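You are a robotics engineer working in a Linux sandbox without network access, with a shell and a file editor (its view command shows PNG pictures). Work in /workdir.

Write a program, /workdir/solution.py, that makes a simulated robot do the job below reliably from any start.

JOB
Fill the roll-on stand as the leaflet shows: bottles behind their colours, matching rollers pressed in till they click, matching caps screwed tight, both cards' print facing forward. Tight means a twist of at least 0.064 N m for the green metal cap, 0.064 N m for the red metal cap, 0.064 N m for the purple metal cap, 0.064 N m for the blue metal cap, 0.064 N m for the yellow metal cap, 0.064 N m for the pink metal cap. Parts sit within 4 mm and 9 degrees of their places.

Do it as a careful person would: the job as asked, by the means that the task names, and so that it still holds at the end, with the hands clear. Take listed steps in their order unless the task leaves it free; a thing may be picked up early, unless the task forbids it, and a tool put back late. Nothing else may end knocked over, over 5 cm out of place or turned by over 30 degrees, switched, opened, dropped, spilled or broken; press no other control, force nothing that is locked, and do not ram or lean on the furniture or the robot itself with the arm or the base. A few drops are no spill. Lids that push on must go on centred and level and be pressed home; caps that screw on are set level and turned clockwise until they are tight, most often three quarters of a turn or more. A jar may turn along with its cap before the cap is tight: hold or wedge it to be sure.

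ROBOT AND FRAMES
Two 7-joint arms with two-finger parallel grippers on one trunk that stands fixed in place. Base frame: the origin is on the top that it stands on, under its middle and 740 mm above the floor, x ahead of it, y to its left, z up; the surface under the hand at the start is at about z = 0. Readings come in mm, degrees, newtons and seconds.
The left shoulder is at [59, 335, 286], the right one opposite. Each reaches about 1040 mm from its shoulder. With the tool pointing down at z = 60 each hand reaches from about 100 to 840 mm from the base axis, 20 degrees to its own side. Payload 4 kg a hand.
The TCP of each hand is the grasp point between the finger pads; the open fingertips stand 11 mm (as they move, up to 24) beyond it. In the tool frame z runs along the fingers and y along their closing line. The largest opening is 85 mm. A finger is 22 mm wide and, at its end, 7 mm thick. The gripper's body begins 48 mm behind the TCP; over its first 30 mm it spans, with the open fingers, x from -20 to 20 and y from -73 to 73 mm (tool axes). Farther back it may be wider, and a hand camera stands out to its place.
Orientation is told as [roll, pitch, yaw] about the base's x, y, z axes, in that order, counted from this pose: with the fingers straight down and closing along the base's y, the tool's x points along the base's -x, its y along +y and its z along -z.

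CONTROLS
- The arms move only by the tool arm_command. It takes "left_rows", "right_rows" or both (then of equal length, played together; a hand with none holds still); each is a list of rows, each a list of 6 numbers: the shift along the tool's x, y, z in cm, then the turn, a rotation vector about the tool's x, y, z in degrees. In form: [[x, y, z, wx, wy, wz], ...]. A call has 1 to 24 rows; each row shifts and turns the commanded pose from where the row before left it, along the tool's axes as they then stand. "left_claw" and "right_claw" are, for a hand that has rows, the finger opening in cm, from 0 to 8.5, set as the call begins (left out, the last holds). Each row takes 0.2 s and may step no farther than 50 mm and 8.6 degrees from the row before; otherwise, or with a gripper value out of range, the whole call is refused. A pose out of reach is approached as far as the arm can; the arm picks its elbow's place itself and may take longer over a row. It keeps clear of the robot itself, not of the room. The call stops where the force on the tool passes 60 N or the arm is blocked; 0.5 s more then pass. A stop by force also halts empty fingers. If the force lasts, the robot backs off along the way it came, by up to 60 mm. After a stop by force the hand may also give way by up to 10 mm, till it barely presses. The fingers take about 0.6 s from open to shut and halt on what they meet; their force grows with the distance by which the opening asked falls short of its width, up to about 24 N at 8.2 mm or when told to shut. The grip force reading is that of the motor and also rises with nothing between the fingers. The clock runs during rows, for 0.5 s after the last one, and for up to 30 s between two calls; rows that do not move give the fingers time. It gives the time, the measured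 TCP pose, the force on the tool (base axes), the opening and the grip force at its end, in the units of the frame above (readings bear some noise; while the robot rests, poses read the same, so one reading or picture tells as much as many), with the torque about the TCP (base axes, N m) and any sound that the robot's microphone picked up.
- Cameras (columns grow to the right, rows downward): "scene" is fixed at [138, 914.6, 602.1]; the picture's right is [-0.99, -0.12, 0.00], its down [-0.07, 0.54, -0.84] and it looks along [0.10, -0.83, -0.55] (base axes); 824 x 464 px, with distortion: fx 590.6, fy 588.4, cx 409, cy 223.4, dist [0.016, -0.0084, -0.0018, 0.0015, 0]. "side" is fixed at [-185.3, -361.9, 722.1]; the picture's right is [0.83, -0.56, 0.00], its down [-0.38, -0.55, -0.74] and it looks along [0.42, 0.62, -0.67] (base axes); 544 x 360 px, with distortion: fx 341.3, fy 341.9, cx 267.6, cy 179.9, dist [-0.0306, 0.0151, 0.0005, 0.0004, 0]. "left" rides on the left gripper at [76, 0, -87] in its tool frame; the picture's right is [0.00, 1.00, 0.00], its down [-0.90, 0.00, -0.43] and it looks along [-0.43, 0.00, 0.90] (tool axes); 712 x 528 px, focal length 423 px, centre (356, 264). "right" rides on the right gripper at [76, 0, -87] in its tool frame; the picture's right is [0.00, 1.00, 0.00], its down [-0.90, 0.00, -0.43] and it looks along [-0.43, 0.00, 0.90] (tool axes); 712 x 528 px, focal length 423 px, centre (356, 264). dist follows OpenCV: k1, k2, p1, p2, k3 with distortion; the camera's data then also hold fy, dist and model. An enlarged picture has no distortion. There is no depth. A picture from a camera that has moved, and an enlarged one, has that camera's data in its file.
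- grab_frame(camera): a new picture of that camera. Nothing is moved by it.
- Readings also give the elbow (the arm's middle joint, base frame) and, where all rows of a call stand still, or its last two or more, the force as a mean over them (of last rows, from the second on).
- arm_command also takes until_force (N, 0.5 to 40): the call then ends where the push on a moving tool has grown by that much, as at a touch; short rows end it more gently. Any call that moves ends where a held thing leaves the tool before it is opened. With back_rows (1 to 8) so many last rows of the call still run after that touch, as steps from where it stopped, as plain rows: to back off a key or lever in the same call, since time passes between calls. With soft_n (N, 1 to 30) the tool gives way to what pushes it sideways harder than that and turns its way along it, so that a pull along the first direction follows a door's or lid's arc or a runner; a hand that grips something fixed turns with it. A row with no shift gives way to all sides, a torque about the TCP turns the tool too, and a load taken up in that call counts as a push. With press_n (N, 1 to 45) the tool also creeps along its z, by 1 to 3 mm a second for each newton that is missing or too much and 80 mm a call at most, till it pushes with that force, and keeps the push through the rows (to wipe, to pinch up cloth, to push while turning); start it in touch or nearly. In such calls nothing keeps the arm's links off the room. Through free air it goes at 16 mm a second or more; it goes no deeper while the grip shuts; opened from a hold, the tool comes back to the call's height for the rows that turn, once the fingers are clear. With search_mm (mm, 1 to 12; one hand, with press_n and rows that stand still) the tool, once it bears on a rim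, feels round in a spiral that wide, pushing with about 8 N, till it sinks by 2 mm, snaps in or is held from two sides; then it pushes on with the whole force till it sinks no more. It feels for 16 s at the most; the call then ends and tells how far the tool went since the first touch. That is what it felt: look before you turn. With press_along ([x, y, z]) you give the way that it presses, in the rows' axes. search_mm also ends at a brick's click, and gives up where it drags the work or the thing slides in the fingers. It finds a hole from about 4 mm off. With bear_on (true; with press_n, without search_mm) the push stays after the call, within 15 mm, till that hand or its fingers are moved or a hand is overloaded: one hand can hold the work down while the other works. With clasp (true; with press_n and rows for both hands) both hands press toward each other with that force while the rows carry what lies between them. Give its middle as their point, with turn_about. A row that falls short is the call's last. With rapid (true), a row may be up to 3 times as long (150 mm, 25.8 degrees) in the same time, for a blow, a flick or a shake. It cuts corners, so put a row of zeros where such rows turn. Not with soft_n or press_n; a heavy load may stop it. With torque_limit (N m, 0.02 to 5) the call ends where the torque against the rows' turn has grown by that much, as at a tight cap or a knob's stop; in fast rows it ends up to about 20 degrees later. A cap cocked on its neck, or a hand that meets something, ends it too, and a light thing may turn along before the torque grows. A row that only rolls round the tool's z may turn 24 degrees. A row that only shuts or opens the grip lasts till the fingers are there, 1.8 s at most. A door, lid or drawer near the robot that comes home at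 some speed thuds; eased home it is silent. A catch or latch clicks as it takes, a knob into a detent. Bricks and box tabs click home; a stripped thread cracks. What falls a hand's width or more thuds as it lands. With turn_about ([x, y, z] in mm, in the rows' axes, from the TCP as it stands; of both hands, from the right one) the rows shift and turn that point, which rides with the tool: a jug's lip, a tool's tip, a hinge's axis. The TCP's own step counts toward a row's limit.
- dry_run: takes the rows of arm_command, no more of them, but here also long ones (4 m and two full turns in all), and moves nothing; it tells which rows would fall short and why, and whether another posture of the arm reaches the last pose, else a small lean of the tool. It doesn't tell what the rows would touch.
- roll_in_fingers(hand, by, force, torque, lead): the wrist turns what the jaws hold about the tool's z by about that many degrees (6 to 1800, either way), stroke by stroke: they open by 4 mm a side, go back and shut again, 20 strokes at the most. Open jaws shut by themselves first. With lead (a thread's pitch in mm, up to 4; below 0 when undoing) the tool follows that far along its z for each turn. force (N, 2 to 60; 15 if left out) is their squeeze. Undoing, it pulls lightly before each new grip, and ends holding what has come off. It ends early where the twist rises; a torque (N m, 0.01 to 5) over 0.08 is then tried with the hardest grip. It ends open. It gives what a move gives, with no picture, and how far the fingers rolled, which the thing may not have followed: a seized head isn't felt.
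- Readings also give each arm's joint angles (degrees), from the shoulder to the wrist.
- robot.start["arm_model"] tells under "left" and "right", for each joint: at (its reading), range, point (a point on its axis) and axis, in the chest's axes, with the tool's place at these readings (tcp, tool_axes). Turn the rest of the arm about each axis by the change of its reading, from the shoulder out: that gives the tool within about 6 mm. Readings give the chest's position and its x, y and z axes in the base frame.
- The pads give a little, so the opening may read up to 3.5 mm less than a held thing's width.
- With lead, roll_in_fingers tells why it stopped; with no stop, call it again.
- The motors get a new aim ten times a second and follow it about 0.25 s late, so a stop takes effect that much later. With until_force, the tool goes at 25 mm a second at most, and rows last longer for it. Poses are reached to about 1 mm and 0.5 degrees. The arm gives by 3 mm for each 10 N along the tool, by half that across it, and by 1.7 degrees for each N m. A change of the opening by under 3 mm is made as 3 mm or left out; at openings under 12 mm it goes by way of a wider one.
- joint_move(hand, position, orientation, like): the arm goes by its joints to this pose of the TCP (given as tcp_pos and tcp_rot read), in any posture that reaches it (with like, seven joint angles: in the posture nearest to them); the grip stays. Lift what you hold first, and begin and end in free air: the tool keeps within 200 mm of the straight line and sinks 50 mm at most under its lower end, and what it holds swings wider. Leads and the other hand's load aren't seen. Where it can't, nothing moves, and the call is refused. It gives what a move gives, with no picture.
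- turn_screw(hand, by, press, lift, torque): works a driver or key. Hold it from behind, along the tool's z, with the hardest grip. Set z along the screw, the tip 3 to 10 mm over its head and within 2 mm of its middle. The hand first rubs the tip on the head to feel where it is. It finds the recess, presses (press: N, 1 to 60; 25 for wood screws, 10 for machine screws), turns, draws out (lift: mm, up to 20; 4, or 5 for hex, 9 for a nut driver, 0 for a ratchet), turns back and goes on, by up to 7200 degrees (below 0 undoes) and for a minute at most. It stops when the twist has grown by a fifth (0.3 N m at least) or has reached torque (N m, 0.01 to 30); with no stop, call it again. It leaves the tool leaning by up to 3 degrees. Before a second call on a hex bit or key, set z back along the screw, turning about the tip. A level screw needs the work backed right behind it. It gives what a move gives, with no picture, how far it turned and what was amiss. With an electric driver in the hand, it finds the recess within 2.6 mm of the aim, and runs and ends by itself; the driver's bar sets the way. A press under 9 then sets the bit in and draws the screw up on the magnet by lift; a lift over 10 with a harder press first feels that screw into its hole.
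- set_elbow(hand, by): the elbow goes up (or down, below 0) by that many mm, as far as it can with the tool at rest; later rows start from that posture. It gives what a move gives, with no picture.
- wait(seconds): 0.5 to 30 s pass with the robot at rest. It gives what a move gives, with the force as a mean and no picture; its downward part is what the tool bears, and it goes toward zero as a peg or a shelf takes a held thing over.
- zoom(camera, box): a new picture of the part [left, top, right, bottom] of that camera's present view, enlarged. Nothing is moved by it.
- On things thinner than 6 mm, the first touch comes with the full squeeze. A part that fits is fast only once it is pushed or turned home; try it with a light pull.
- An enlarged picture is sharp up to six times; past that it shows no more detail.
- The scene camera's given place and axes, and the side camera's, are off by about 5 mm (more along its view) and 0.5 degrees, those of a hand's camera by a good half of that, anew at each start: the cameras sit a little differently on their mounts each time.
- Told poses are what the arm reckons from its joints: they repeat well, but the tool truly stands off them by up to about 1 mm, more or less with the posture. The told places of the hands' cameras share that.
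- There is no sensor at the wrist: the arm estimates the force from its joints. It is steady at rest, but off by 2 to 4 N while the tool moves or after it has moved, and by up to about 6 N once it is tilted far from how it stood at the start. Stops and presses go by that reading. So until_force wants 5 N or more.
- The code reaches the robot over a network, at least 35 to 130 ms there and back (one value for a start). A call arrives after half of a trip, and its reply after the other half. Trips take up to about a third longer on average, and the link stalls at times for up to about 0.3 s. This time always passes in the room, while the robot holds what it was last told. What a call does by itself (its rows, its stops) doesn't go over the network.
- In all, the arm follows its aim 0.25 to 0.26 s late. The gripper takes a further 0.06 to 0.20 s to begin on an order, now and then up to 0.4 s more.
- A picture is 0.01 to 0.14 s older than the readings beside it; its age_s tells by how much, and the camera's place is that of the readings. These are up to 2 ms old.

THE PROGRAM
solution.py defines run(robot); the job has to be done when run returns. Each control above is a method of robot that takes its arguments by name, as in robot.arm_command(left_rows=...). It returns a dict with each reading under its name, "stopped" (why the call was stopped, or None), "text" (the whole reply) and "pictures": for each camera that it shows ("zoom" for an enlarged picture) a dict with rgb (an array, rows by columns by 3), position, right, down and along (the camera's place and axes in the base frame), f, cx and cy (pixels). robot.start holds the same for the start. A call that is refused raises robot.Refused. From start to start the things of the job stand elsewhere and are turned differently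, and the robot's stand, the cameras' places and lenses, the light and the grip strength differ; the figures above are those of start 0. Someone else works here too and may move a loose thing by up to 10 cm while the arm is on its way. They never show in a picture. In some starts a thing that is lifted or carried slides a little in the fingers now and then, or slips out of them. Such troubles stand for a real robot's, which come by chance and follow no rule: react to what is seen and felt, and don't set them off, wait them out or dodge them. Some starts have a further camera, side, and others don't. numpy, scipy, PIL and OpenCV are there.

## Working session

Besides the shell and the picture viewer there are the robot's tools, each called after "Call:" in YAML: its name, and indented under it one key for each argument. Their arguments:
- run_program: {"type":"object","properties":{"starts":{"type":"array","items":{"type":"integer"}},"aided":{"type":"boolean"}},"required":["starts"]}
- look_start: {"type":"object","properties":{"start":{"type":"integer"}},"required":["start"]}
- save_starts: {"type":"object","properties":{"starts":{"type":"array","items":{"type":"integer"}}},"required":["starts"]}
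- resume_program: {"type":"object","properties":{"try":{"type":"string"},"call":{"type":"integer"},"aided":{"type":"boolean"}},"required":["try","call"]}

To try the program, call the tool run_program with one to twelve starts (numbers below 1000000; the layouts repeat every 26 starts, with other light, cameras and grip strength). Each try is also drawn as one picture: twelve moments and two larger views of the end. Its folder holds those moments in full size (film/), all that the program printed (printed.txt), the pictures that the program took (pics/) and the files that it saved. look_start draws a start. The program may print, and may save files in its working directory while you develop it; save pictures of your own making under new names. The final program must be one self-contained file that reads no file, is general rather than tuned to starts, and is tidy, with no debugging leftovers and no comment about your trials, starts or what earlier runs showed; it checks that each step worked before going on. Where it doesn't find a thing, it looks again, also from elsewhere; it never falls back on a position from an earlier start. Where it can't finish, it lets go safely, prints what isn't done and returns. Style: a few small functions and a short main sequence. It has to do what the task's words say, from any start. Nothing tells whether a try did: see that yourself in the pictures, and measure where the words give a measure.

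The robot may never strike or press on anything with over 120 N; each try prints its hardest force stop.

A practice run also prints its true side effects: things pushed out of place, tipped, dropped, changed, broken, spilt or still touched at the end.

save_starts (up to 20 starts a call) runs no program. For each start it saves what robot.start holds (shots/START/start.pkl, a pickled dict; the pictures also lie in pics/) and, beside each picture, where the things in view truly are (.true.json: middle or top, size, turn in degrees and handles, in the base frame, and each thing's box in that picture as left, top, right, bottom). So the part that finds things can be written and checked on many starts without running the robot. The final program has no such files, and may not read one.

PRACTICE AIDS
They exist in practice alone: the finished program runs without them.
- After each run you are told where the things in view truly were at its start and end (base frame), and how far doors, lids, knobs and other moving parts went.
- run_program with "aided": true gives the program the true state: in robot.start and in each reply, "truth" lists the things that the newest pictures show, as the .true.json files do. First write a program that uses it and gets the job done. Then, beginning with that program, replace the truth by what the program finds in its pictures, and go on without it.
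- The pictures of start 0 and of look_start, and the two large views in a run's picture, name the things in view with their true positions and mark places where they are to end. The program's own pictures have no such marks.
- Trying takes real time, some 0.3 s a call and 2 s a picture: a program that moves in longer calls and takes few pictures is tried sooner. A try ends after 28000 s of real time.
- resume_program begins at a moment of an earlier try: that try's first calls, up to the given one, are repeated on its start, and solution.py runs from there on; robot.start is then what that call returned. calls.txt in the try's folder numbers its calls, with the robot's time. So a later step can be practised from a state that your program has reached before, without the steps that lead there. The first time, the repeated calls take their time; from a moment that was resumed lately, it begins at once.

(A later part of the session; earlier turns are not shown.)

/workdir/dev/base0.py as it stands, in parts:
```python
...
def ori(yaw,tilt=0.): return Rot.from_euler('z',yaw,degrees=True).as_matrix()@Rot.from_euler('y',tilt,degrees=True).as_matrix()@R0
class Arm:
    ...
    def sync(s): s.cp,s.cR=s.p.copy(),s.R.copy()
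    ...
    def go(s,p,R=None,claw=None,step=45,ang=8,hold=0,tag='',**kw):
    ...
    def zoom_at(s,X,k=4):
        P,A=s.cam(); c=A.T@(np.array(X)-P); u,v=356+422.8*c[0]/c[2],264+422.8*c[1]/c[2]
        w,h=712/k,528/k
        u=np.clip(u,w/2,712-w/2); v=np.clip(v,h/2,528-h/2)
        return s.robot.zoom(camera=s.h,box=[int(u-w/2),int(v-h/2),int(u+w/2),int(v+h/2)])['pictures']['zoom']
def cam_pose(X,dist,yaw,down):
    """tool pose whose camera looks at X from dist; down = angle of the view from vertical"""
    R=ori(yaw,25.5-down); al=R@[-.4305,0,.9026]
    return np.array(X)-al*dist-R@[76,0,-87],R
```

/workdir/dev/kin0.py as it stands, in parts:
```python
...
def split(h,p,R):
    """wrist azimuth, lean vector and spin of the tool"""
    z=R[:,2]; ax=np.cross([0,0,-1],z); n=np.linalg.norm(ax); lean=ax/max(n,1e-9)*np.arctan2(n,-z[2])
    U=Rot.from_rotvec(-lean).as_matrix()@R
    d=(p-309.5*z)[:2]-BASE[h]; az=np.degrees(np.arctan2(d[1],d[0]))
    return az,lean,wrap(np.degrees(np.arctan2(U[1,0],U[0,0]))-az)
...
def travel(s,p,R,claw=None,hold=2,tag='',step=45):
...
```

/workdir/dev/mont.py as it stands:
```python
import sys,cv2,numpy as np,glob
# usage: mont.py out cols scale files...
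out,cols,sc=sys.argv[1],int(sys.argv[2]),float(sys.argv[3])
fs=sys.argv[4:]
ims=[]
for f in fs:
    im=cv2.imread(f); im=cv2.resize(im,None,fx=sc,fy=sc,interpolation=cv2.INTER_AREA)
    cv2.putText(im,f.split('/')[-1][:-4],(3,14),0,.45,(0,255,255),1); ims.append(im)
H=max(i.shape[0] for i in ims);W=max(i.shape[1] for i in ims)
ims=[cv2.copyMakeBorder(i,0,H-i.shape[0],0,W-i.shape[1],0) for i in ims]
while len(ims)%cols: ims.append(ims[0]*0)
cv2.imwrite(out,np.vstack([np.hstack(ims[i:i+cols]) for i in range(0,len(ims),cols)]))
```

Call:
run_program:
  starts: [0]

```text
start 0: the program ran to its end; ended at 77 s after 50 calls; force stops 0; side effects: none; picture: runs/007_start0/film.png
truly, at the start (base frame, mm): roll-on stand middle [299.0, 186.0, 16.0], turned -85.0 degrees; green roll-on bottle middle [444.0, 232.0, 34.0], turned -99.0 degrees; red roll-on bottle middle [182.0, 394.0, 34.0], turned -90.0 degrees; purple roll-on bottle middle [240.0, 381.0, 34.0], turned -67.0 degrees; blue roll-on bottle middle [202.0, 451.0, 34.0], turned -83.0 degrees; yellow roll-on bottle middle [129.0, 276.0, 34.0], turned -122.0 degrees; pink roll-on bottle middle [271.0, 429.0, 34.0], turned -86.0 degrees; header card middle [414.0, 400.0, 80.0], turned -95.0 degrees; price card middle [380.0, 403.0, 32.0], turned -95.0 degrees; green roller insert middle [329.0, 337.0, 6.0], turned -130.0 degrees; red roller insert middle [399.0, -119.0, 6.0], turned -135.0 degrees; purple roller insert middle [176.0, 186.0, 6.0], turned 22.0 degrees; blue roller insert middle [196.0, 259.0, 6.0], turned 119.0 degrees; yellow roller insert middle [170.0, -166.0, 6.0], turned 79.0 degrees; pink roller insert middle [106.0, 96.0, 6.0], turned 86.0 degrees; green metal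 cap middle [167.0, -15.0, 15.0], turned -94.0 degrees
truly, at the end (base frame, mm): roll-on stand middle [299.0, 186.0, 16.0], turned -85.0 degrees; green roll-on bottle middle [444.0, 232.0, 34.0], turned -99.0 degrees; red roll-on bottle middle [182.0, 394.0, 34.0], turned -90.0 degrees; purple roll-on bottle middle [240.0, 381.0, 34.0], turned -67.0 degrees; blue roll-on bottle middle [202.0, 451.0, 34.0], turned -83.0 degrees; yellow roll-on bottle middle [129.0, 276.0, 34.0], turned -122.0 degrees; pink roll-on bottle middle [271.0, 429.0, 34.0], turned -86.0 degrees; header card middle [414.0, 400.0, 80.0], turned -95.0 degrees; price card middle [380.0, 403.0, 32.0], turned -95.0 degrees; green roller insert middle [329.0, 337.0, 6.0], turned -130.0 degrees; red roller insert middle [399.0, -119.0, 6.0], turned -135.0 degrees; purple roller insert middle [176.0, 186.0, 6.0], turned 22.0 degrees; blue roller insert middle [196.0, 259.0, 6.0], turned 119.0 degrees; yellow roller insert middle [170.0, -166.0, 6.0], turned 79.0 degrees; pink roller insert middle [106.0, 96.0, 6.0], turned 86.0 degrees; green metal cap middle [167.0, -15.0, 15.0], turned -94.0 degrees
.6  -89.8 -213.7] rerr[ 24.62 -13.68  -1.08] F[-1.  -0.7 -0.5] M[ 0.16 -0.24 -0.14] w85.1 gf0.0  
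[49.6 2.5s]  left p[359.5 208.3 243. ] err[ 0.15  0.33 -0.43] rerr[ 0.  -0.  -0.1] F[-0.3 -0.7  1.7] M[0.24 0.25 0.02] w85.1 gf0.1  
   q [ 11.3   6.7 -12.  112.3   2.   60.8 -44.1] [ 22.5    6.22   0.   112.56   0.39  60.85 -42.69]
[52.7 2.0s]  left p[299.1 155.6 250.3] err[ 0.1   0.75 -0.46] rerr[ 0.1   0.09 -0.06] F[ 0.2 -0.1  0. ] M[0.1  0.18 0.12] w85.1 gf0.2  
   q [  62.3   16.4   13.2  104.4   12.9   79.5 -143.5] [  52.22   16.43    0.    104.04   15.51   80.53 -147.64]
[54.5 1.1s]  left p[299.3 250.9 242.7] err[ 0.3   0.68 -0.73] rerr[-0.1  0.2 -0.1] F[ 0.1 -0.6  1.9] M[ 0.14  0.11 -0.01] w85.1 gf0.0  
   q [  42.6   -3.7   22.9  122.8    2.    61.  -110.6] [  19.04   -2.96    0.    122.14    0.54   60.99 -109.3 ]
[56.9 1.7s]  left p[318.9 162.9 249.4] err[-0.12  0.76 -1.36] rerr[ 0.21  0.06 -0.24] F[ 0.2 -0.4  0.7] M[0.03 0.1  0.03] w85.1 gf0.0  
   q [  53.    22.8   21.1   96.     0.    87.1 -161.4] [  38.07   22.19    0.     95.37    5.11   87.47 -169.43]
[58.7 1.2s]  left p[258.  235.9 242.7] err[ 0.28  0.7  -0.73] rerr[ 0.14 -0.01 -0.  ] F[-0.1 -2.2  2.6] M[ 0.53 -0.06  0.06] w85.1 gf0.1  
   q [  50.6   -8.7   21.7  126.6    4.    62.  -161. ] [  25.91   -7.44    0.    126.      0.23   61.9  -156.01]
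[66.4 5.5s]  left p[267.3 131.6 243. ] err[ 0.41  1.22 -0.43] rerr[ 0.04 -0.14  0.3 ] F[ 0.  -1.6  0.8] M[ 0.32  0.04 -0.01] w85.1 gf0.1  
   q [ 65.5   1.1  23.  118.3  -0.9  60.5  77.7] [ 43.45   1.7    0.   117.56  -0.56  60.63  76.82]
[68.7 1.5s]  left p[315.1 213.4 250.2] err[ 0.53  0.43 -0.56] rerr[-0.3   0.07  0.04] F[-0.9 -3.1  2.2] M[0.6  0.09 0.09] w85.1 gf0.1  
   q [ 22.3   8.1  25.7 116.1 -26.   73.4 134.8] [  0.29   7.96   0.   115.33 -23.22  71.51 130.05]
[71.5 2.0s]  left p[367.3 187.3 241.2] err[-0.36  1.3  -0.83] rerr[-0.16  0.1   0.12] F[ 0.5 -1.8  0.2] M[ 0.29  0.22 -0.19] w85.1 gf0.0  
   q [ 20.8  32.9   7.7  84.9 -12.   97.4 169.1] [ 16.46  32.97   0.    84.48  -9.54  96.83 165.33]
[73.7 1.7s]  left p[281.5 187.  142.8] err[ 0.24  1.   -0.93] rerr[ 0.1  0.2 -0. ] F[ 1.2 -1.5  0.7] M[0.36 0.36 0.04] w85.1 gf0.0  
   q [ 36.7  10.    5.  132.1  -1.8  38.6 149.7] [ 32.74   9.85   0.   132.01  -0.43  38.56 147.6 ]
[77.3 2.3s]  left p[323.7  49.1 285.5] err[ 0.37  1.08 -0.9 ] rerr[0.08 0.11 0.22] F[0.9 0.1 2.2] M[ 0.06  0.22 -0.03] w85.1 gf0.0  
   q [63.  18.1 17.4 90.1 -0.1 80.6 33.7] [50.68 17.93  0.   89.59  4.7  80.81 28.23]
```

```bash
cd /workdir; head -30 runs/007_start0/printed.txt | cut -c1-260
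```

```text
[5.0 3.3s]  left p[199.8 700.  449.8] err[-0.2  0.  -0.2] rerr[-0.06 -0.13  0.2 ] F[-0.1 -2.2  3. ] M[0.44 0.   0.02] w85.1 gf0.1  
[7.2 1.6s]  right p[330.6 185.6 254.8] err[  2.33 -11.05   4.04] rerr[ 0.4  -1.66 -0.82] F[-0.5 -1.2  1.4] M[ 0.19 -0.06 -0.21] w85.1 gf0.0  ['right hand out of reach, approached as far as the arm can: row 5 (row 5: joint 6 at its end (1 is at the shoulder); s
   q [ 52.1  62.2 -19.9  19.3   1.1 117.4 135.1] None
[9.8 1.5s]  right p[245.9 208.6 245.4] err[ 2.52 -9.51  1.97] rerr[ 0.66 -1.44 -1.  ] F[-0.6 -1.3 -0.9] M[ 0.3  -0.15 -0.12] w85.1 gf0.0  
   q [67.7 37.8 -7.  64.3  5.1 77.1 74.7] [71.24 39.58  0.   60.94 -0.5  79.39 78.85]
[12.6 1.3s]  right p[300.  144.5 252.8] err[  1.   -10.35   2.04] rerr[ 0.49 -1.53 -1.14] F[-1.1 -2.2 -2.1] M[ 0.17 -0.32 -0.21] w85.1 gf0.1  
   q [ 55.   18.8  -0.8 100.4 -19.7  39.6  46.4] [ 55.79  20.66   0.    97.75 -21.18  42.05  47.58]
[15.0 1.8s]  right p[342.5 224.8 247.5] err[  2.22 -10.4    4.07] rerr[ 0.47 -1.45 -1.02] F[-1.5 -2.5 -0.8] M[ 0.36 -0.35 -0.18] w85.1 gf0.2  
   q [ 70.4  45.9  18.   49.1 -11.8  84.8  -8. ] [ 63.68  48.24   0.    44.18   0.12  87.09 -13.69]
[17.7 1.3s]  right p[244.  110.5 236.6] err[ 0.73 -9.08  1.36] rerr[ 0.26 -1.4  -1.19] F[ 0.3 -0.6 -3.9] M[ 0.31 -0.31 -0.06] w85.1 gf0.1  
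   q [134.5  18.2  67.3 128.    4.1   6.4 -28.9] [ 79.64  11.46   0.   124.95  70.24  19.95 -92.48]
[20.5 1.7s]  right p[365.  175.4 248. ] err[  1.78 -10.6    4.57] rerr[ 0.28 -1.6  -1.09] F[-1.4 -0.1  0.8] M[-0.07 -0.43  0.1 ] w85.1 gf0.1  
   q [ 77.7  43.7  41.   59.7 -25.9  83.4 -44.3] [ 59.78  42.7    0.    55.03   0.44  82.02 -59.84]
[22.3 1.0s]  right p[269.2 176.9 252.9] err[ 1.35 -9.1   2.14] rerr[ 0.52 -1.41 -0.94] F[ 1.3  1.5 -0.3] M[-0.04  0.04 -0.44] w85.1 gf0.0  
   q [113.3  39.6  56.5  81.6  -8.5  62.5 -65.1] [ 81.77  32.61   0.    77.93  27.35  68.02 -91.86]
[25.5 1.6s]  right p[310.3 112.8 245.7] err[ 0.15 -9.95  2.27] rerr[ 0.56 -1.53 -1.09] F[-2.4 -1.  -0.3] M[ 0.26 -0.48 -0.08] w85.1 gf0.1  
   q [  96.1   40.2   65.    80.4  -35.4   80.5 -112.8] [  61.27   31.31    0.     75.8     0.33   73.27 -141.36]
[27.7 1.5s]  right p[300.6 195.5 252.6] err[  7.01 -21.17   1.84] rerr[ 3.11 -1.07 -0.91] F[ 0.7 -0.7 -0.1] M[ 0.23 -0.11  0.  ] w85.1 gf0.1  ['right hand out of reach, approached as far as the arm can: row 3 (row 3: joint 6 at its end (1 is at the shoulder); 
   q [  78.6   61.2   41.2   23.2  -19.9  117.4 -139.3] None
[30.4 1.6s]  right p[321.9 161.4 144.8] err[  7.54 -15.73   1.07] rerr[ 3.15 -1.16 -0.99] F[ 0.2  0.4 -0.5] M[-0.24  0.01 -0.17] w85.1 gf0.1  
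   q [ 76.4  40.8  25.7  81.3 -19.6  58.9 -78. ] [ 63.64  42.87   0.    73.78   0.56  63.37 -93.89]
[33.8 2.9s]  right p[316.5 186.2 145.5] err[  8.63 -15.16   1.77] rerr[ 3.2  -1.07 -1.07] F[-0.4 -1.8 -0.4] M[ 0.4  -0.31 -0.05] w85.1 gf0.1  
   q [64.7 41.3  2.7 76.7 -2.6 58.2 -2.6] [65.02 44.96  0.   69.55  0.05 64.99 -5.04]
[36.0 1.9s]  right p[359.9 253.2 346.8] err[  3.43 -32.34  -5.39] rerr[ 3.28 -1.13 -1.07] F[-0.9 -0.6 -0.6] M[ 0.31 -0.33 -0.01] w85.1 gf0.1  ['right hand out of reach, approached as far as the arm can: row 6 (row 6: joint 4 at its end (1 is at the shoulder); 
   q [ 62.6  57.2   3.    5.8  -3.3 113.   -3.6] None
[36.8 0.6s]  right p[360.1 253.3 345.4] err[-12.68 -60.49 148.92] rerr[ 24.63 -13.76  -1.3 ] F[-1.2 -0.4 -0.9] M[ 0.11 -0.57 -0.1 ] w85.1 gf0.1  ['right hand out of reach, approached as far as the arm can: row 1 (row 1: joint 4, 6 at its end (1 is at the shoul
   q [ 62.5  58.4   2.9   3.5  -3.3 114.5  -3.7] None
[45.5 5.6s]  right p[ 253.4 -539.8  236.3] err[ -46.6  -89.8 -213.7] rerr[ 24.62 -13.68  -1.08] F[-1.  -0.7 -0.5] M[ 0.16 -0.24 -0.14] w85.1 gf0.0  
[49.6 2.5s]  left p[359.5 208.3 243. ] err[ 0.15  0.33 -0.43] rerr[ 0.  -0.  -0.1] F[-0.3 -0.7  1.7] M[0.24 0.25 0.02] w85.1 gf0.1  
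   q [ 11.3   6.7 -12.  112.3   2.   60.8 -44.1] [ 22.5    6.22   0.   112.56   0.39  60.85 -42.69]
```

```bash
cd /workdir; cat > dev/c1.py <<'E'
import pickle,json,glob,numpy as np,cv2,collections
def gains(rgb):
    f=rgb[::4,::4].reshape(-1,3).astype('f'); mx,mn=f.max(1),f.min(1)
    g=f[(mx-mn<.2*mx)&(mx>80)&(mx<245)]
    return np.median(g.mean(1,keepdims=True)/g,0),np.median(g)
st=collections.defaultdict(list); G=[]
for d in glob.glob('shots/*'):
    S=pickle.load(open(d+'/start.pkl','rb'))
    for c in ('left','right'):
        rgb=S['pictures'][c]['rgb']; g,l=gains(rgb); G.append([*g,l])
        hsv=cv2.cvtColor(rgb.astype('f')*g.astype('f'),cv2.COLOR_RGB2HSV)
        for t in json.load(open(f'{d}/pics/000_{c}.true.json'))['things']:
            if 'box' not in t or 'stand' in t['name'] or 'header' in t['name']: continue
            l_,t_,r_,b_=t['box']; h=hsv[t_:b_,l_:r_].reshape(-1,3); ch=h[:,1]*h[:,2]
            if len(h)<100: continue
            k=h[ch>.7*np.percentile(ch,97)]
            if np.median(k[:,1])<.25: continue
            hh=k[:,0].copy(); hh[hh<25]+=360
            st[t['name']].append([np.median(hh),np.median(k[:,1]),np.median(k[:,2])/l])
G=np.array(G); print(G.min(0),G.max(0))
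np.set_printoptions(precision=2,suppress=True)
for n in sorted(st):
    a=np.array(st[n]); print(n,len(a),'H',np.percentile(a[:,0],[0,10,50,90,100]).round(),'S',np.percentile(a[:,1],[0,50,100]),'V',np.percentile(a[:,2],[0,50,100]))
E
python3 dev/c1.py; python3 dev/mont.py dev/v.png 3 .7 $(for s in 1 2 4 9 12 15 17 21 23; do echo shots/$s/pics/000_right.png; done)
```

```text
[  0.9142857    0.9727464    0.96618354 118.        ] [  1.0458333   1.009311    1.1022222 201.       ]
blue roll-on bottle 10 H [215. 218. 220. 222. 223.] S [0.29 0.59 0.71] V [0.68 0.86 0.93]
blue roller insert 17 H [216. 217. 217. 218. 218.] S [0.67 0.73 0.76] V [0.84 0.96 1.07]
green metal cap 4 H [143. 143. 144. 144. 144.] S [0.81 0.82 0.84] V [0.63 0.73 0.87]
green roll-on bottle 28 H [ 76.  83. 135. 139. 140.] S [0.29 0.5  0.65] V [0.46 0.59 0.9 ]
green roller insert 23 H [138. 138. 139. 140. 140.] S [0.55 0.61 0.66] V [0.57 0.73 0.83]
pink roll-on bottle 19 H [335. 336. 337. 339. 340.] S [0.35 0.48 0.5 ] V [0.61 0.85 1.01]
pink roller insert 14 H [334. 334. 336. 337. 338.] S [0.47 0.49 0.5 ] V [0.88 1.12 1.22]
price card 39 H [36. 41. 47. 48. 48.] S [0.49 0.69 0.78] V [0.63 0.95 1.22]
purple roll-on bottle 9 H [269. 272. 273. 276. 279.] S [0.31 0.51 0.55] V [0.52 0.61 0.77]
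purple roller insert 12 H [272. 272. 274. 275. 275.] S [0.52 0.55 0.58] V [0.6  0.87 0.92]
red metal cap 1 H [359. 359. 359. 359. 359.] S [0.86 0.86 0.86] V [0.83 0.83 0.83]
red roll-on bottle 21 H [359. 360. 361. 379. 381.] S [0.29 0.66 0.72] V [0.64 0.79 0.89]
red roller insert 25 H [359. 359. 360. 360. 360.] S [0.65 0.71 0.73] V [0.83 0.96 1.06]
yellow roll-on bottle 10 H [44. 45. 47. 48. 48.] S [0.48 0.75 0.82] V [0.68 0.88 1.  ]
yellow roller insert 20 H [48. 48. 49. 49. 50.] S [0.73 0.78 0.81] V [0.99 1.17 1.29]
```

View /workdir/dev/v.png

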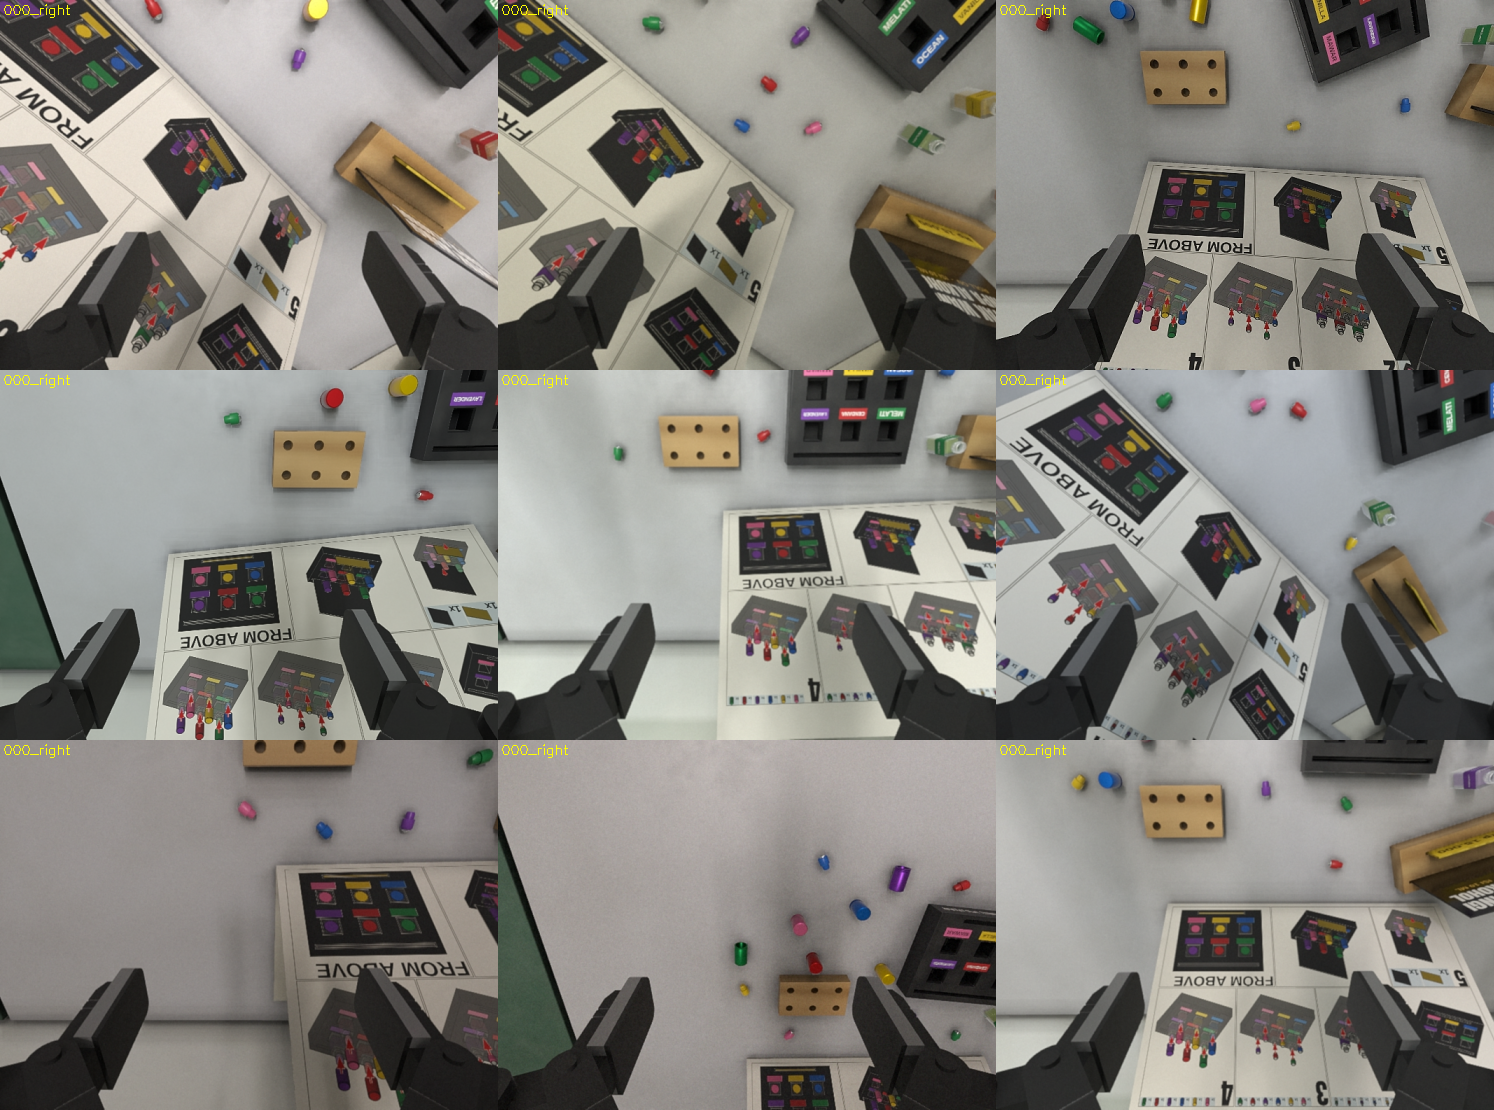

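```bash
cd /workdir; cat > dev/vis0.py <<'E'
import numpy as np, cv2
from scipy.spatial.transform import Rotation as Rot
from scipy.optimize import least_squares
HUES=dict(green=(141,22),red=(0,10),purple=(274,22),blue=(218,20),yellow=(49,8),pink=(335,12))
def gains(rgb):
    f=rgb[::4,::4].reshape(-1,3).astype('f'); mx,mn=f.max(1),f.min(1)
    g=f[(mx-mn<.2*mx)&(mx>50)&(mx<245)]
    return np.median(g.mean(1,keepdims=True)/g,0)
def blobs(rgb,g=None,smin=.3,amin=20):
    g=gains(rgb) if g is None else g
    hsv=cv2.cvtColor(cv2.GaussianBlur(rgb.astype('f'),(0,0),.7)*g.astype('f'),cv2.COLOR_RGB2HSV); H,S,V=cv2.split(hsv); out=[]
    for c,(h,tol) in HUES.items():
        m=((np.abs((H-h+180)%360-180)<tol)&(S>smin)&(S*V>18)).astype('u1')
        n,lab,st,_=cv2.connectedComponentsWithStats(m)
        for i in range(1,n):
            if st[i,4]<amin: continue
            x,y,w,hh,a=st[i]; sub=(lab[y:y+hh,x:x+w]==i).astype('u1')
            ct=max(cv2.findContours(sub,cv2.RETR_EXTERNAL,cv2.CHAIN_APPROX_NONE)[0],key=len)[:,0]+[x+.5,y+.5]
            out.append(dict(c=c,pts=ct,area=a,edge=x==0 or y==0 or x+w==m.shape[1] or y+hh==m.shape[0]))
    return out
DIRS=np.array([[np.cos(a),np.sin(a)] for a in np.arange(24)*np.pi/12])
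def proj(p,X,cal=None,R=None):
    P=p['position']; A=np.c_[p['right'],p['down'],p['along']]
    u,_,vt=np.linalg.svd(A); A=u@vt
    if cal is not None: P=P+A@cal[:3]; A=A@Rot.from_rotvec(cal[3:6],degrees=True).as_matrix()
    c=(X-P)@A; return c[...,:2]/c[...,2:]*p['f']+[p['cx'],p['cy']]
E
cat > dev/c2.py <<'E'
import sys,pickle; sys.path.insert(0,'dev')
from vis0 import *
np.set_printoptions(precision=2,suppress=True,linewidth=200)
D=pickle.load(open('runs/007_start0/cal.pkl','rb'))
GR=dict(green=(-1,1),red=(0,1),purple=(1,1),blue=(-1,0),yellow=(0,0),pink=(1,0))
def lab(c,st,g):
    i,j=GR[c]; q=np.array([[i*g[0]+a*g[2]/2,-43+j*g[1]+b*g[3]/2,32+st[3]] for a in(-1,1) for b in(-1,1)])
    return Rot.from_euler('z',st[2],degrees=True).apply(q)+[st[0],st[1],0]
st0=[299,186,-85,0]; g0=[48,48,34,12]; obs=[]
for k,(h,p,P,R,q) in enumerate(D):
    B=blobs(p['rgb'],amin=300)
    for c in GR:
        u=proj(p,lab(c,st0,g0)); cand=[b for b in B if b['c']==c and not b['edge'] and np.linalg.norm(b['pts'].mean(0)-u.mean(0))<30]
        if cand:
            b=max(cand,key=lambda b:b['area']); s=(b['pts']@DIRS.T).max(0); e=s-(u@DIRS.T).max(0)
            if np.abs(e[:12]+e[12:]).max()<7: obs.append((k,c,s))
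print(len(obs),np.bincount([o[0] for o in obs]))
def res(x,extra=None,ks=None):
    out=[]
    for k,c,s in obs:
        if ks is not None and k not in ks: continue
        h,p=D[k][:2]; cal=x[9:15] if h=='left' else x[15:21]
        if extra is not None: cal=cal+extra
        out.append((proj(p,lab(c,x[:4],x[4:8]),cal)@DIRS.T).max(0)+x[8]-s)
    return np.concatenate(out)
x0=np.r_[st0,g0,0,np.zeros(12)]
r=least_squares(res,x0,loss='soft_l1'); x=r.x; print(x[:4],x[4:9],x[9:15],x[15:],res(x).std())
for k in sorted({o[0] for o in obs}):
    e=least_squares(lambda t:res(x,np.r_[t,0,0,0],[k]),np.zeros(3),loss='soft_l1'); p=D[k][1]
    print(k,D[k][0],np.c_[p['right'],p['down'],p['along']]@e.x,e.fun.std().round(2),D[k][4], D[k][3].T@(p['position']-D[k][2]))
E
python3 dev/c2.py
```

```text
137 [6 6 6 6 5 6 6 6 6 6 6 6 6 6 6 6 6 6 6 6 6 6 6]
[299.46 186.44 -82.83   0.37] [48.32 48.32 33.55 11.42  1.56] [ 2.48  0.45  2.49  0.46 -0.23 -2.15] [ 1.48 -0.59 -1.    0.38 -0.01 -2.25] 1.075445935766925
0 right [-0.3   0.02 -0.13] 0.53 [ 52.1  62.2 -19.9  19.3   1.1 117.4 135.1] [ 76.38   0.07 -86.43]
1 right [ 0.03 -0.27 -0.71] 0.53 [67.7 37.8 -7.  64.3  5.1 77.1 74.7] [ 76.49  -0.03 -86.36]
2 right [-0.32  0.09 -0.44] 0.5 [ 55.   18.8  -0.8 100.4 -19.7  39.6  46.4] [ 76.46   0.06 -86.8 ]
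3 right [-0.01  0.14  0.52] 0.7 [ 70.4  45.9  18.   49.1 -11.8  84.8  -8. ] [ 76.28  -0.18 -86.16]
4 right [ 0.18 -0.13 -0.2 ] 0.34 [134.5  18.2  67.3 128.    4.1   6.4 -28.9] [ 76.41  -0.26 -86.37]
5 right [-0.32 -0.01 -0.53] 0.85 [ 77.7  43.7  41.   59.7 -25.9  83.4 -44.3] [ 76.24   0.05 -86.47]
6 right [ 0.02 -0.07 -0.39] 0.43 [113.3  39.6  56.5  81.6  -8.5  62.5 -65.1] [ 76.15  -0.01 -86.62]
7 right [-0.27  0.35 -0.41] 0.54 [  96.1   40.2   65.    80.4  -35.4   80.5 -112.8] [ 76.05  -0.07 -86.67]
8 right [-0.26 -0.1  -0.15] 0.39 [  78.6   61.2   41.2   23.2  -19.9  117.4 -139.3] [ 76.02   0.07 -86.35]
9 right [-0.8   0.47 -1.16] 0.8 [ 76.4  40.8  25.7  81.3 -19.6  58.9 -78. ] [ 76.34  -0.18 -86.37]
10 right [-0.46 -0.16 -1.2 ] 0.65 [64.7 41.3  2.7 76.7 -2.6 58.2 -2.6] [ 76.39  -0.37 -86.53]
11 right [0.12 0.47 1.02] 0.63 [ 62.6  57.2   3.    5.8  -3.3 113.   -3.6] [ 75.96  -0.01 -86.74]
12 right [0.61 0.49 2.7 ] 0.7 [ 62.5  58.4   2.9   3.5  -3.3 114.5  -3.7] [ 76.29  -0.63 -86.86]
13 left [1.04 0.08 1.31] 0.97 [ 11.3   6.7 -12.  112.3   2.   60.8 -44.1] [ 75.41   0.01 -86.45]
14 left [0.08 0.24 0.55] 0.56 [  62.3   16.4   13.2  104.4   12.9   79.5 -143.5] [ 75.92  -0.81 -86.71]
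15 left [0.43 0.66 1.31] 0.65 [  42.6   -3.7   22.9  122.8    2.    61.  -110.6] [ 76.    -0.93 -86.47]
16 left [0.12 0.07 0.87] 0.57 [  53.    22.8   21.1   96.     0.    87.1 -161.4] [ 76.16  -0.84 -86.42]
17 left [ 0.17  0.03 -0.15] 0.57 [  50.6   -8.7   21.7  126.6    4.    62.  -161. ] [ 76.79  -0.67 -86.8 ]
18 left [ 0.08 -0.09  1.09] 0.65 [ 65.5   1.1  23.  118.3  -0.9  60.5  77.7] [ 77.18   0.49 -86.46]
19 left [ 0.81 -0.21  0.79] 0.5 [ 22.3   8.1  25.7 116.1 -26.   73.4 134.8] [ 77.08   0.63 -86.25]
20 left [ 0.67 -0.52  1.12] 0.63 [ 20.8  32.9   7.7  84.9 -12.   97.4 169.1] [ 76.85  -0.2  -86.04]
21 left [ 0.11  0.15 -0.53] 0.7 [ 36.7  10.    5.  132.1  -1.8  38.6 149.7] [ 77.06  -0.35 -86.57]
22 left [ 0.02 -0.17 -0.04] 0.94 [63.  18.1 17.4 90.1 -0.1 80.6 33.7] [ 76.59   0.9  -86.79]
```

```bash
cd /workdir; cat >> dev/c2.py <<'E'
print('----')
def cen(pts):
    m=cv2.moments(cv2.convexHull(pts.astype('f'))); return np.array([m['m10'],m['m01']])/m['m00']
ob=[]
for k,(h,p,P,R,q) in enumerate(D):
    B=blobs(p['rgb'],amin=300)
    for kk,c,s in obs:
        if kk==k:
            u=proj(p,lab(c,st0,g0)); b=max([b for b in B if b['c']==c and np.linalg.norm(b['pts'].mean(0)-u.mean(0))<30],key=lambda b:b['area']); ob.append((k,c,cen(b['pts'])))
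def res2(x,extra=None,ks=None):
    out=[]
    for k,c,s in ob:
        if ks is not None and k not in ks: continue
        h,p=D[k][:2]; cal=x[6:13] if h=='left' else x[13:20]
        if extra is not None: cal=cal+extra
        p=dict(p,f=p['f']*(1+cal[6]/100))
        out.append(proj(p,lab(c,x[:4],[*x[4:6],34,12]).mean(0),cal)-s)
    return np.concatenate(out)
r=least_squares(res2,np.r_[st0,48,48,np.zeros(14)]); x=r.x; print(x[:6],x[6:13],x[13:],r.fun.std())
for k in sorted({o[0] for o in obs}):
    e=least_squares(lambda t:res2(x,np.r_[t,0,0,0,0],[k]),np.zeros(3)); p=D[k][1]
    print(k,D[k][0],np.c_[p['right'],p['down'],p['along']]@e.x,e.fun.std().round(2))
E
python3 dev/c2.py | sed -n '/----/,$p'
```

```text
----
[298.21 186.46 -82.94  -0.21  49.61  49.59] [ 2.55 -0.45  2.67  0.32 -0.24 -2.   -2.58] [ 1.01 -0.4   4.33  0.43  0.09 -2.16 -3.93] 0.8216621785892523
0 right [-0.26 -0.09 -0.  ] 0.09
1 right [-0.47 -0.25  0.27] 0.31
2 right [-0.32  0.05 -0.21] 0.09
3 right [-0.17 -0.24 -0.28] 0.34
4 right [ 0.03 -0.24  0.23] 0.14
5 right [-0.35 -0.   -0.93] 0.48
6 right [ 0.01 -0.08 -0.18] 0.11
7 right [-0.24  0.39 -0.27] 0.34
8 right [-0.14 -0.19  0.09] 0.09
9 right [-0.21  0.15 -0.13] 0.58
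10 right [ 0.15 -0.09 -0.06] 0.3
11 right [-0.34 -0.26 -1.13] 0.29
12 right [-0.4  -0.73 -1.01] 0.2
13 left [0.54 0.03 0.18] 0.48
14 left [-0.07  0.36  0.28] 0.09
15 left [0.24 0.2  0.36] 0.51
16 left [-0.02  0.23  0.59] 0.07
17 left [-0.03 -0.03 -0.22] 0.46
18 left [-0.2   0.17  1.26] 0.39
19 left [ 0.69 -0.08  0.54] 0.09
20 left [ 0.49 -0.37  0.51] 0.14
21 left [-0.05  0.21 -0.06] 0.46
22 left [-0.09 -0.18  0.12] 0.73
```

```bash
cd /workdir; cat >> dev/c2.py <<'E'
print('====')
N=len(D)
def res3(x,usef):
    out=[]
    for k,c,s in ob:
        h,p=D[k][:2]; cal=x[6:13] if h=='left' else x[13:20]
        e=x[20+6*k:26+6*k]
        p=dict(p,f=p['f']*(1+usef*cal[6]/100),position=p['position']+e[:3])
        out.append((proj(p,lab(c,x[:4],[*x[4:6],34,12]).mean(0),cal[:6]+np.r_[0,0,0,e[3:]])-s)/.12)
    E=x[20:].reshape(-1,6)/[.4,.4,.4,.04,.04,.04]
    return np.r_[np.concatenate(out),E.ravel(),x[6:20]/np.tile([3,3,3,.5,.5,.5,2],2)]
for usef in (0,1):
    r=least_squares(res3,np.r_[st0,48,48,np.zeros(14+6*N)],args=(usef,)); x=r.x; print(x[:6],x[6:13],x[13:20],r.fun[:2*len(ob)].std()*.12,r.cost)
    if not usef: print(np.c_[x[20:].reshape(-1,6),[d[1]['position'] for d in D]])
E
python3 dev/c2.py | sed -n '/====/,$p'
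```

```text
====
[299.83 186.51 -84.97  -0.26  48.07  48.05] [ 1.98  0.16  4.07  0.38 -0.13  0.01 -0.  ] [ 1.54 -0.43  1.92  0.37 -0.02 -0.09  0.  ] 0.06204022646177681 62.20721426107691
[[ -0.56  -0.14   0.35   0.03   0.    -0.   297.4  174.5  364.7 ]
 [ -0.68  -0.07   0.39   0.01  -0.03  -0.04 178.8  246.6  331.2 ]
 [ -0.34   0.08   0.04   0.01  -0.02  -0.01 297.7  175.2  364.3 ]
 [ -0.11  -0.13   0.03  -0.01  -0.02   0.02 389.7  281.2  336.  ]
 [ -0.02  -0.16   0.01  -0.01   0.    -0.02 242.3  111.7  351.9 ]
 [ -0.02   0.06  -0.05   0.     0.02   0.02 438.   173.5  337.2 ]
 [ -0.05  -0.17   0.07  -0.     0.02   0.01 297.9  175.4  364.6 ]
 [ -0.28   0.19  -0.32   0.02   0.02   0.01 319.7   37.6  332.6 ]
 [ -0.44  -0.43   0.34   0.02   0.03  -0.01 303.4  158.5  361.5 ]
 [ -0.26   0.26  -0.18  -0.     0.02   0.03 385.   117.9  230.9 ]
 [ -0.33  -0.33  -0.41  -0.02  -0.03   0.02 353.5  246.2  236.9 ]
 [ -0.12   0.    -0.04  -0.01  -0.01  -0.02 396.9  312.5  438.5 ]
 [ -0.13  -0.31  -0.01  -0.03  -0.    -0.02 397.   313.4  437.  ]
 [  0.67   0.08  -0.09   0.01   0.01   0.04 429.7  233.7  330.1 ]
 [  0.17   0.28  -0.09   0.02   0.01   0.   298.5  186.6  361.3 ]
 [  0.42   0.2    0.17  -0.01   0.02  -0.01 298.8  326.3  329.7 ]
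 [  0.18   0.17   0.18   0.     0.01  -0.   298.2  186.2  360.3 ]
 [  0.15   0.03   0.01  -0.02   0.     0.01 208.6  293.5  330.3 ]
 [  0.3    0.39  -0.05  -0.    -0.    -0.01 228.8   65.4  330.  ]
 [  0.67  -0.2    0.07  -0.01  -0.04  -0.01 298.5  186.2  361.4 ]
 [  0.51  -0.27   0.17  -0.02  -0.03  -0.   354.9  187.4  355.9 ]
 [  0.05   0.19  -0.09   0.     0.02  -0.04 205.5  186.5  230.3 ]
 [  0.21   0.28  -0.49   0.03  -0.01   0.01 338.9  -39.6  358.3 ]]
[299.54 186.52 -84.95  -0.27  48.37  48.36] [ 1.96  0.17  3.22  0.39 -0.12 -0.   -0.37] [ 1.48 -0.3   2.29  0.4  -0.   -0.1  -0.75] 0.060105526054302416 58.918693235734416
```

```bash
cd /workdir; cat > dev/x0.py <<'E'
CAL=dict(left=np.array([1.98,.16,4.07,.38,-.13,.01]),right=np.array([1.54,-.43,1.92,.37,-.02,-.09]))
def revolve(prof,n=32):
    a=np.arange(n)*2*np.pi/n
    return np.vstack([np.c_[r*np.cos(a),r*np.sin(a),np.full(n,z)] for r,z in prof])
ROLLER=revolve([(3.5,0),(4.4,2),(6,7),(6,15.5),(4.5,17.5)])-[0,0,10]
CAP=revolve([(9.5,0),(9.5,29.2),(8.7,30)])-[0,0,15]
def place(M,c,az,el): return Rot.from_euler('ZY',[az,el],degrees=True).apply(M)+c
def fit(fn,x0,views):
    def res(x): return np.concatenate([((proj(p,fn(x),cal)@DIRS.T).max(0)-(b['pts']@DIRS.T).max(0)) for p,cal,b in views])
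    r=least_squares(res,x0,loss='soft_l1'); return r.x,r.fun.std()
def see(a,X,c,k=4):
    p=a.zoom_at(X,k); u=proj(p,np.array(X,float),CAL[a.h])
    b=min([b for b in blobs(p['rgb'],amin=400) if b['c']==c],key=lambda b:np.linalg.norm(b['pts'].mean(0)-u)); return p,CAL[a.h],b
def fine(s,p,R=None,tag='fine',**k):
    R=s.cR if R is None else R; p=np.array(p,float)
    s.go(p,R,hold=2,tag=tag,**k)
    for i in range(2):
        if np.linalg.norm(s.p-p)<.25: break
        s.sync(); s.go(p,R,hold=2,tag='  corr')
Arm.fine=fine
def standpt(x,y,z): return Rot.from_euler('z',-84.97,degrees=True).apply([x,y,z])+[299.8,186.5,0]
E
cat > dev/e4.py <<'E'
def run(robot):
    L,A=Arm(robot,'left'),Arm(robot,'right'); out=[]
    K=standpt(-48,26,0)
    L.travel([330,500,350],ori(200))
    L.travel(*cam_pose(K+[0,0,75],330,-110,72))
    A.travel([400,180,250],ori(-189),claw=40)
    A.travel([444,232,140],ori(-189))
    out.append(A.zoom_at([444,232,40],4))
    A.fine([444,232,64])
    A.go(A.cp,claw=0,hold=5,tag='grip')
    A.zoom_at([444,232,50],3)
    A.go([444,232,125]); A.fine([*K[:2],110],ori(-175))
    out.append(L.zoom_at(K+[0,0,80],4))
    A.go([*K[:2],60],until_force=6,tag='down')
    A.go(A.cp,claw=32,hold=4,tag='open')
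    A.go([*K[:2],150]); 
    out.append(L.zoom_at(K+[0,0,55],6)); out.append(A.zoom_at(K+[0,0,60],4))
    # roller
    X=np.array([399,-119,6.]); V=[]
    A.travel([350,50,200],ori(-150),claw=26)
    A.travel(*cam_pose(X,200,135,20)); V.append(see(A,X,'red',6))
    A.travel(*cam_pose(X,200,180,20)); V.append(see(A,X,'red',6))
    x,e=fit(lambda x:place(ROLLER,x[:3],x[3],90),[*X,135],V); print('roller',x,e); out.append(V)
    a=np.array([np.cos(np.radians(x[3])),np.sin(np.radians(x[3])),0]); c=np.array([x[0],x[1],6])
    R=ori(x[3],45); print(R[:,2],a)
    tip=c+a*(8.5-10)+R[:,0]*3.3       # tip edge crosses the axis 8.5 mm from the plug's end
    p=tip-24*R[:,2]
    A.travel(p+[0,0,60],R); A.zoom_at(c,5)
    A.fine(p); A.zoom_at(c,5)
    A.go(A.cp,claw=0,hold=5,tag='grip'); A.zoom_at(c,5)
    hold=A.R.T@(c-A.p); ax=A.R.T@a
    A.go(p+[0,0,130]); out.append((see(A,A.p+A.R@hold,'red',6),A.p.copy(),A.R.copy()))
    R2=ori(160,-45); print(R2@ax)
    A.travel(K+[0,0,130]-R2@hold,R2)
    A.fine(K+[0,0,92]-R2@hold,R2); out.append(L.zoom_at(K+[0,0,85],6)); out.append(A.zoom_at(K+[0,0,85],3))
    print(hold,ax)
    pickle.dump(out,open('o.pkl','wb'))
E
cat dev/base0.py dev/kin0.py dev/vis0.py dev/x0.py dev/e4.py > solution.py
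```

```text
(no output)
```

Call:
run_program:
  starts: [0]

```text
start 0: the program ran to its end; ended at 56 s after 42 calls; force stops 0; side effects: rollon roller red is still touched; picture: runs/008_start0/film.png
truly, at the start (base frame, mm): roll-on stand middle [299.0, 186.0, 16.0], turned -85.0 degrees; green roll-on bottle middle [444.0, 232.0, 34.0], turned -99.0 degrees; red roll-on bottle middle [182.0, 394.0, 34.0], turned -90.0 degrees; purple roll-on bottle middle [240.0, 381.0, 34.0], turned -67.0 degrees; blue roll-on bottle middle [202.0, 451.0, 34.0], turned -83.0 degrees; yellow roll-on bottle middle [129.0, 276.0, 34.0], turned -122.0 degrees; pink roll-on bottle middle [271.0, 429.0, 34.0], turned -86.0 degrees; header card middle [414.0, 400.0, 80.0], turned -95.0 degrees; price card middle [380.0, 403.0, 32.0], turned -95.0 degrees; green roller insert middle [329.0, 337.0, 6.0], turned -130.0 degrees; red roller insert middle [399.0, -119.0, 6.0], turned -135.0 degrees; purple roller insert middle [176.0, 186.0, 6.0], turned 22.0 degrees; blue roller insert middle [196.0, 259.0, 6.0], turned 119.0 degrees; yellow roller insert middle [170.0, -166.0, 6.0], turned 79.0 degrees; pink roller insert middle [106.0, 96.0, 6.0], turned 86.0 degrees; green metal cap middle [167.0, -15.0, 15.0], turned -94.0 degrees
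truly, at the end (base frame, mm): roll-on stand middle [299.0, 186.0, 16.0], turned -85.0 degrees; green roll-on bottle middle [322.0, 237.0, 42.0], turned -85.0 degrees; red roll-on bottle middle [182.0, 394.0, 34.0], turned -90.0 degrees; purple roll-on bottle middle [240.0, 381.0, 34.0], turned -67.0 degrees; blue roll-on bottle middle [202.0, 451.0, 34.0], turned -83.0 degrees; yellow roll-on bottle middle [129.0, 276.0, 34.0], turned -122.0 degrees; pink roll-on bottle middle [271.0, 429.0, 34.0], turned -86.0 degrees; header card middle [414.0, 400.0, 80.0], turned -95.0 degrees; price card middle [380.0, 403.0, 32.0], turned -95.0 degrees; green roller insert middle [329.0, 337.0, 6.0], turned -130.0 degrees; red roller insert middle [322.0, 237.0, 91.0], turned -115.0 degrees; purple roller insert middle [176.0, 186.0, 6.0], turned 22.0 degrees; blue roller insert middle [196.0, 259.0, 6.0], turned 119.0 degrees; yellow roller insert middle [170.0, -166.0, 6.0], turned 79.0 degrees; pink roller insert middle [106.0, 96.0, 6.0], turned 86.0 degrees; green metal cap middle [167.0, -15.0, 15.0], turned -94.0 degrees
he row's line, as far along as the tool got ["stopped in row 2 (right hand): the force on the tool changed by as much as was asked; the commanded pose now lies on the row's line, as far along as the tool got"]
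[30.3 1.8s] open right p[321.6 236.5  71.2] err[0. 0. 0.] rerr[0. 0. 0.] F[-0.7 -0.5 -0.1] M[ 0.01 -0.18 -0.06] w31.8 gf0.0  
[31.3 1.3s]  right p[321.  236.6 150.3] err[-0.49  0.01  0.3 ] rerr[-0.07 -0.31 -0.  ] F[-1.8 -1.3 -2.3] M[ 0.28 -0.47 -0.21] w31.8 gf0.0  
[33.3 1.8s]  right p[348.7  50.8 200.6] err[-1.3  0.8  0.6] rerr[ 0.06 -0.31  0.1 ] F[-0.1 -0.4 -0.1] M[ 0.13 -0.1  -0.08] w25.9 gf0.2  
[36.1 2.2s]  right p[ 399.3 -119.3  100.9] err[-0.47  0.47  0.84] rerr[-0.07 -0.21 -0.09] F[-1.3  0.3  0.6] M[ 0.11 -0.45 -0.11] w25.9 gf0.0  
[38.4 1.8s]  right p[ 400.2 -118.3  101. ] err[0.11 0.7  0.94] rerr[-0.3  -0.2   0.07] F[-1.2  0.  -1. ] M[-0.04 -0.21 -0.06] w25.9 gf0.1  
roller [ 399.82 -118.75    6.77  135.66] 1.031068952301664
[ 0.51 -0.49 -0.71] [-0.72  0.7   0.  ]
[41.9 2.6s]  right p[ 390.5 -109.3   86.6] err[0.07 0.27 1.3 ] rerr[-0.04 -0.24  0.29] F[-1.2  1.   1.5] M[ 0.03 -0.24 -0.3 ] w25.9 gf0.1  
[43.2 1.1s] fine right p[ 390.5 -109.7   26. ] err[ 0.07 -0.13  0.7 ] rerr[-0.09 -0.19  0.32] F[-1.   0.8  2. ] M[ 0.17 -0.14 -0.15] w25.9 gf0.1  
[44.4 1.0s]   corr right p[ 390.5 -109.6   26. ] err[ 0.07 -0.03  0.7 ] rerr[-0.09 -0.19 -0.18] F[-0.7  0.3  1.4] M[ 0.25 -0.2  -0.16] w25.9 gf0.0  
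[45.5 1.1s]   corr right p[ 390.7 -109.8   24.9] err[ 0.27 -0.23 -0.4 ] rerr[-0.09 -0.19 -0.18] F[-0.4  0.3  2.3] M[ 0.24 -0.02 -0.19] w25.9 gf0.1  
[47.7 2.0s] grip right p[ 390.3 -109.1   25.5] err[-0.13  0.47  0.2 ] rerr[-0.13  0.27 -0.24] F[1.  0.4 2.6] M[ 0.14  0.14 -0.31] w12.6 gf23.5  
[48.9 1.5s]  right p[ 390.7 -109.4  154.8] err[ 0.27  0.17 -0.5 ] rerr[ 0.02  0.12 -0.03] F[ 1.2  1.3 -0.4] M[-0.11  0.02 -0.31] w12.6 gf23.8  
[-0. -0.  1.]
[52.4 4.8s]  right p[339.6 230.2 143.4] err[-0.23  0.18 -0.19] rerr[ 0.17  0.05 -0.14] F[-3.1 -2.4  0. ] M[ 0.38 -0.27 -0.32] w12.6 gf24.2  
[53.6 1.5s] fine right p[339.4 230.  105. ] err[-0.43 -0.02 -0.59] rerr[ 0.07 -0.02 -0.07] F[-1.7 -2.1 -0.8] M[ 0.45  0.07 -0.24] w12.6 gf23.9  
[54.7 1.8s]   corr right p[340.3 230.4 106.2] err[0.47 0.38 0.61] rerr[ 0.1   0.07 -0.07] F[-1.4 -2.5 -2. ] M[ 0.5   0.2  -0.32] w12.6 gf23.6  
[55.8 1.4s]   corr right p[339.9 230.1 105.3] err[ 0.07  0.08 -0.29] rerr[ 0.13 -0.05 -0.14] F[-1.8 -2.7 -2.1] M[ 0.51  0.14 -0.43] w12.6 gf23.5  
[-4.16  0.09 23.38] [-0.71  0.   -0.71]
```

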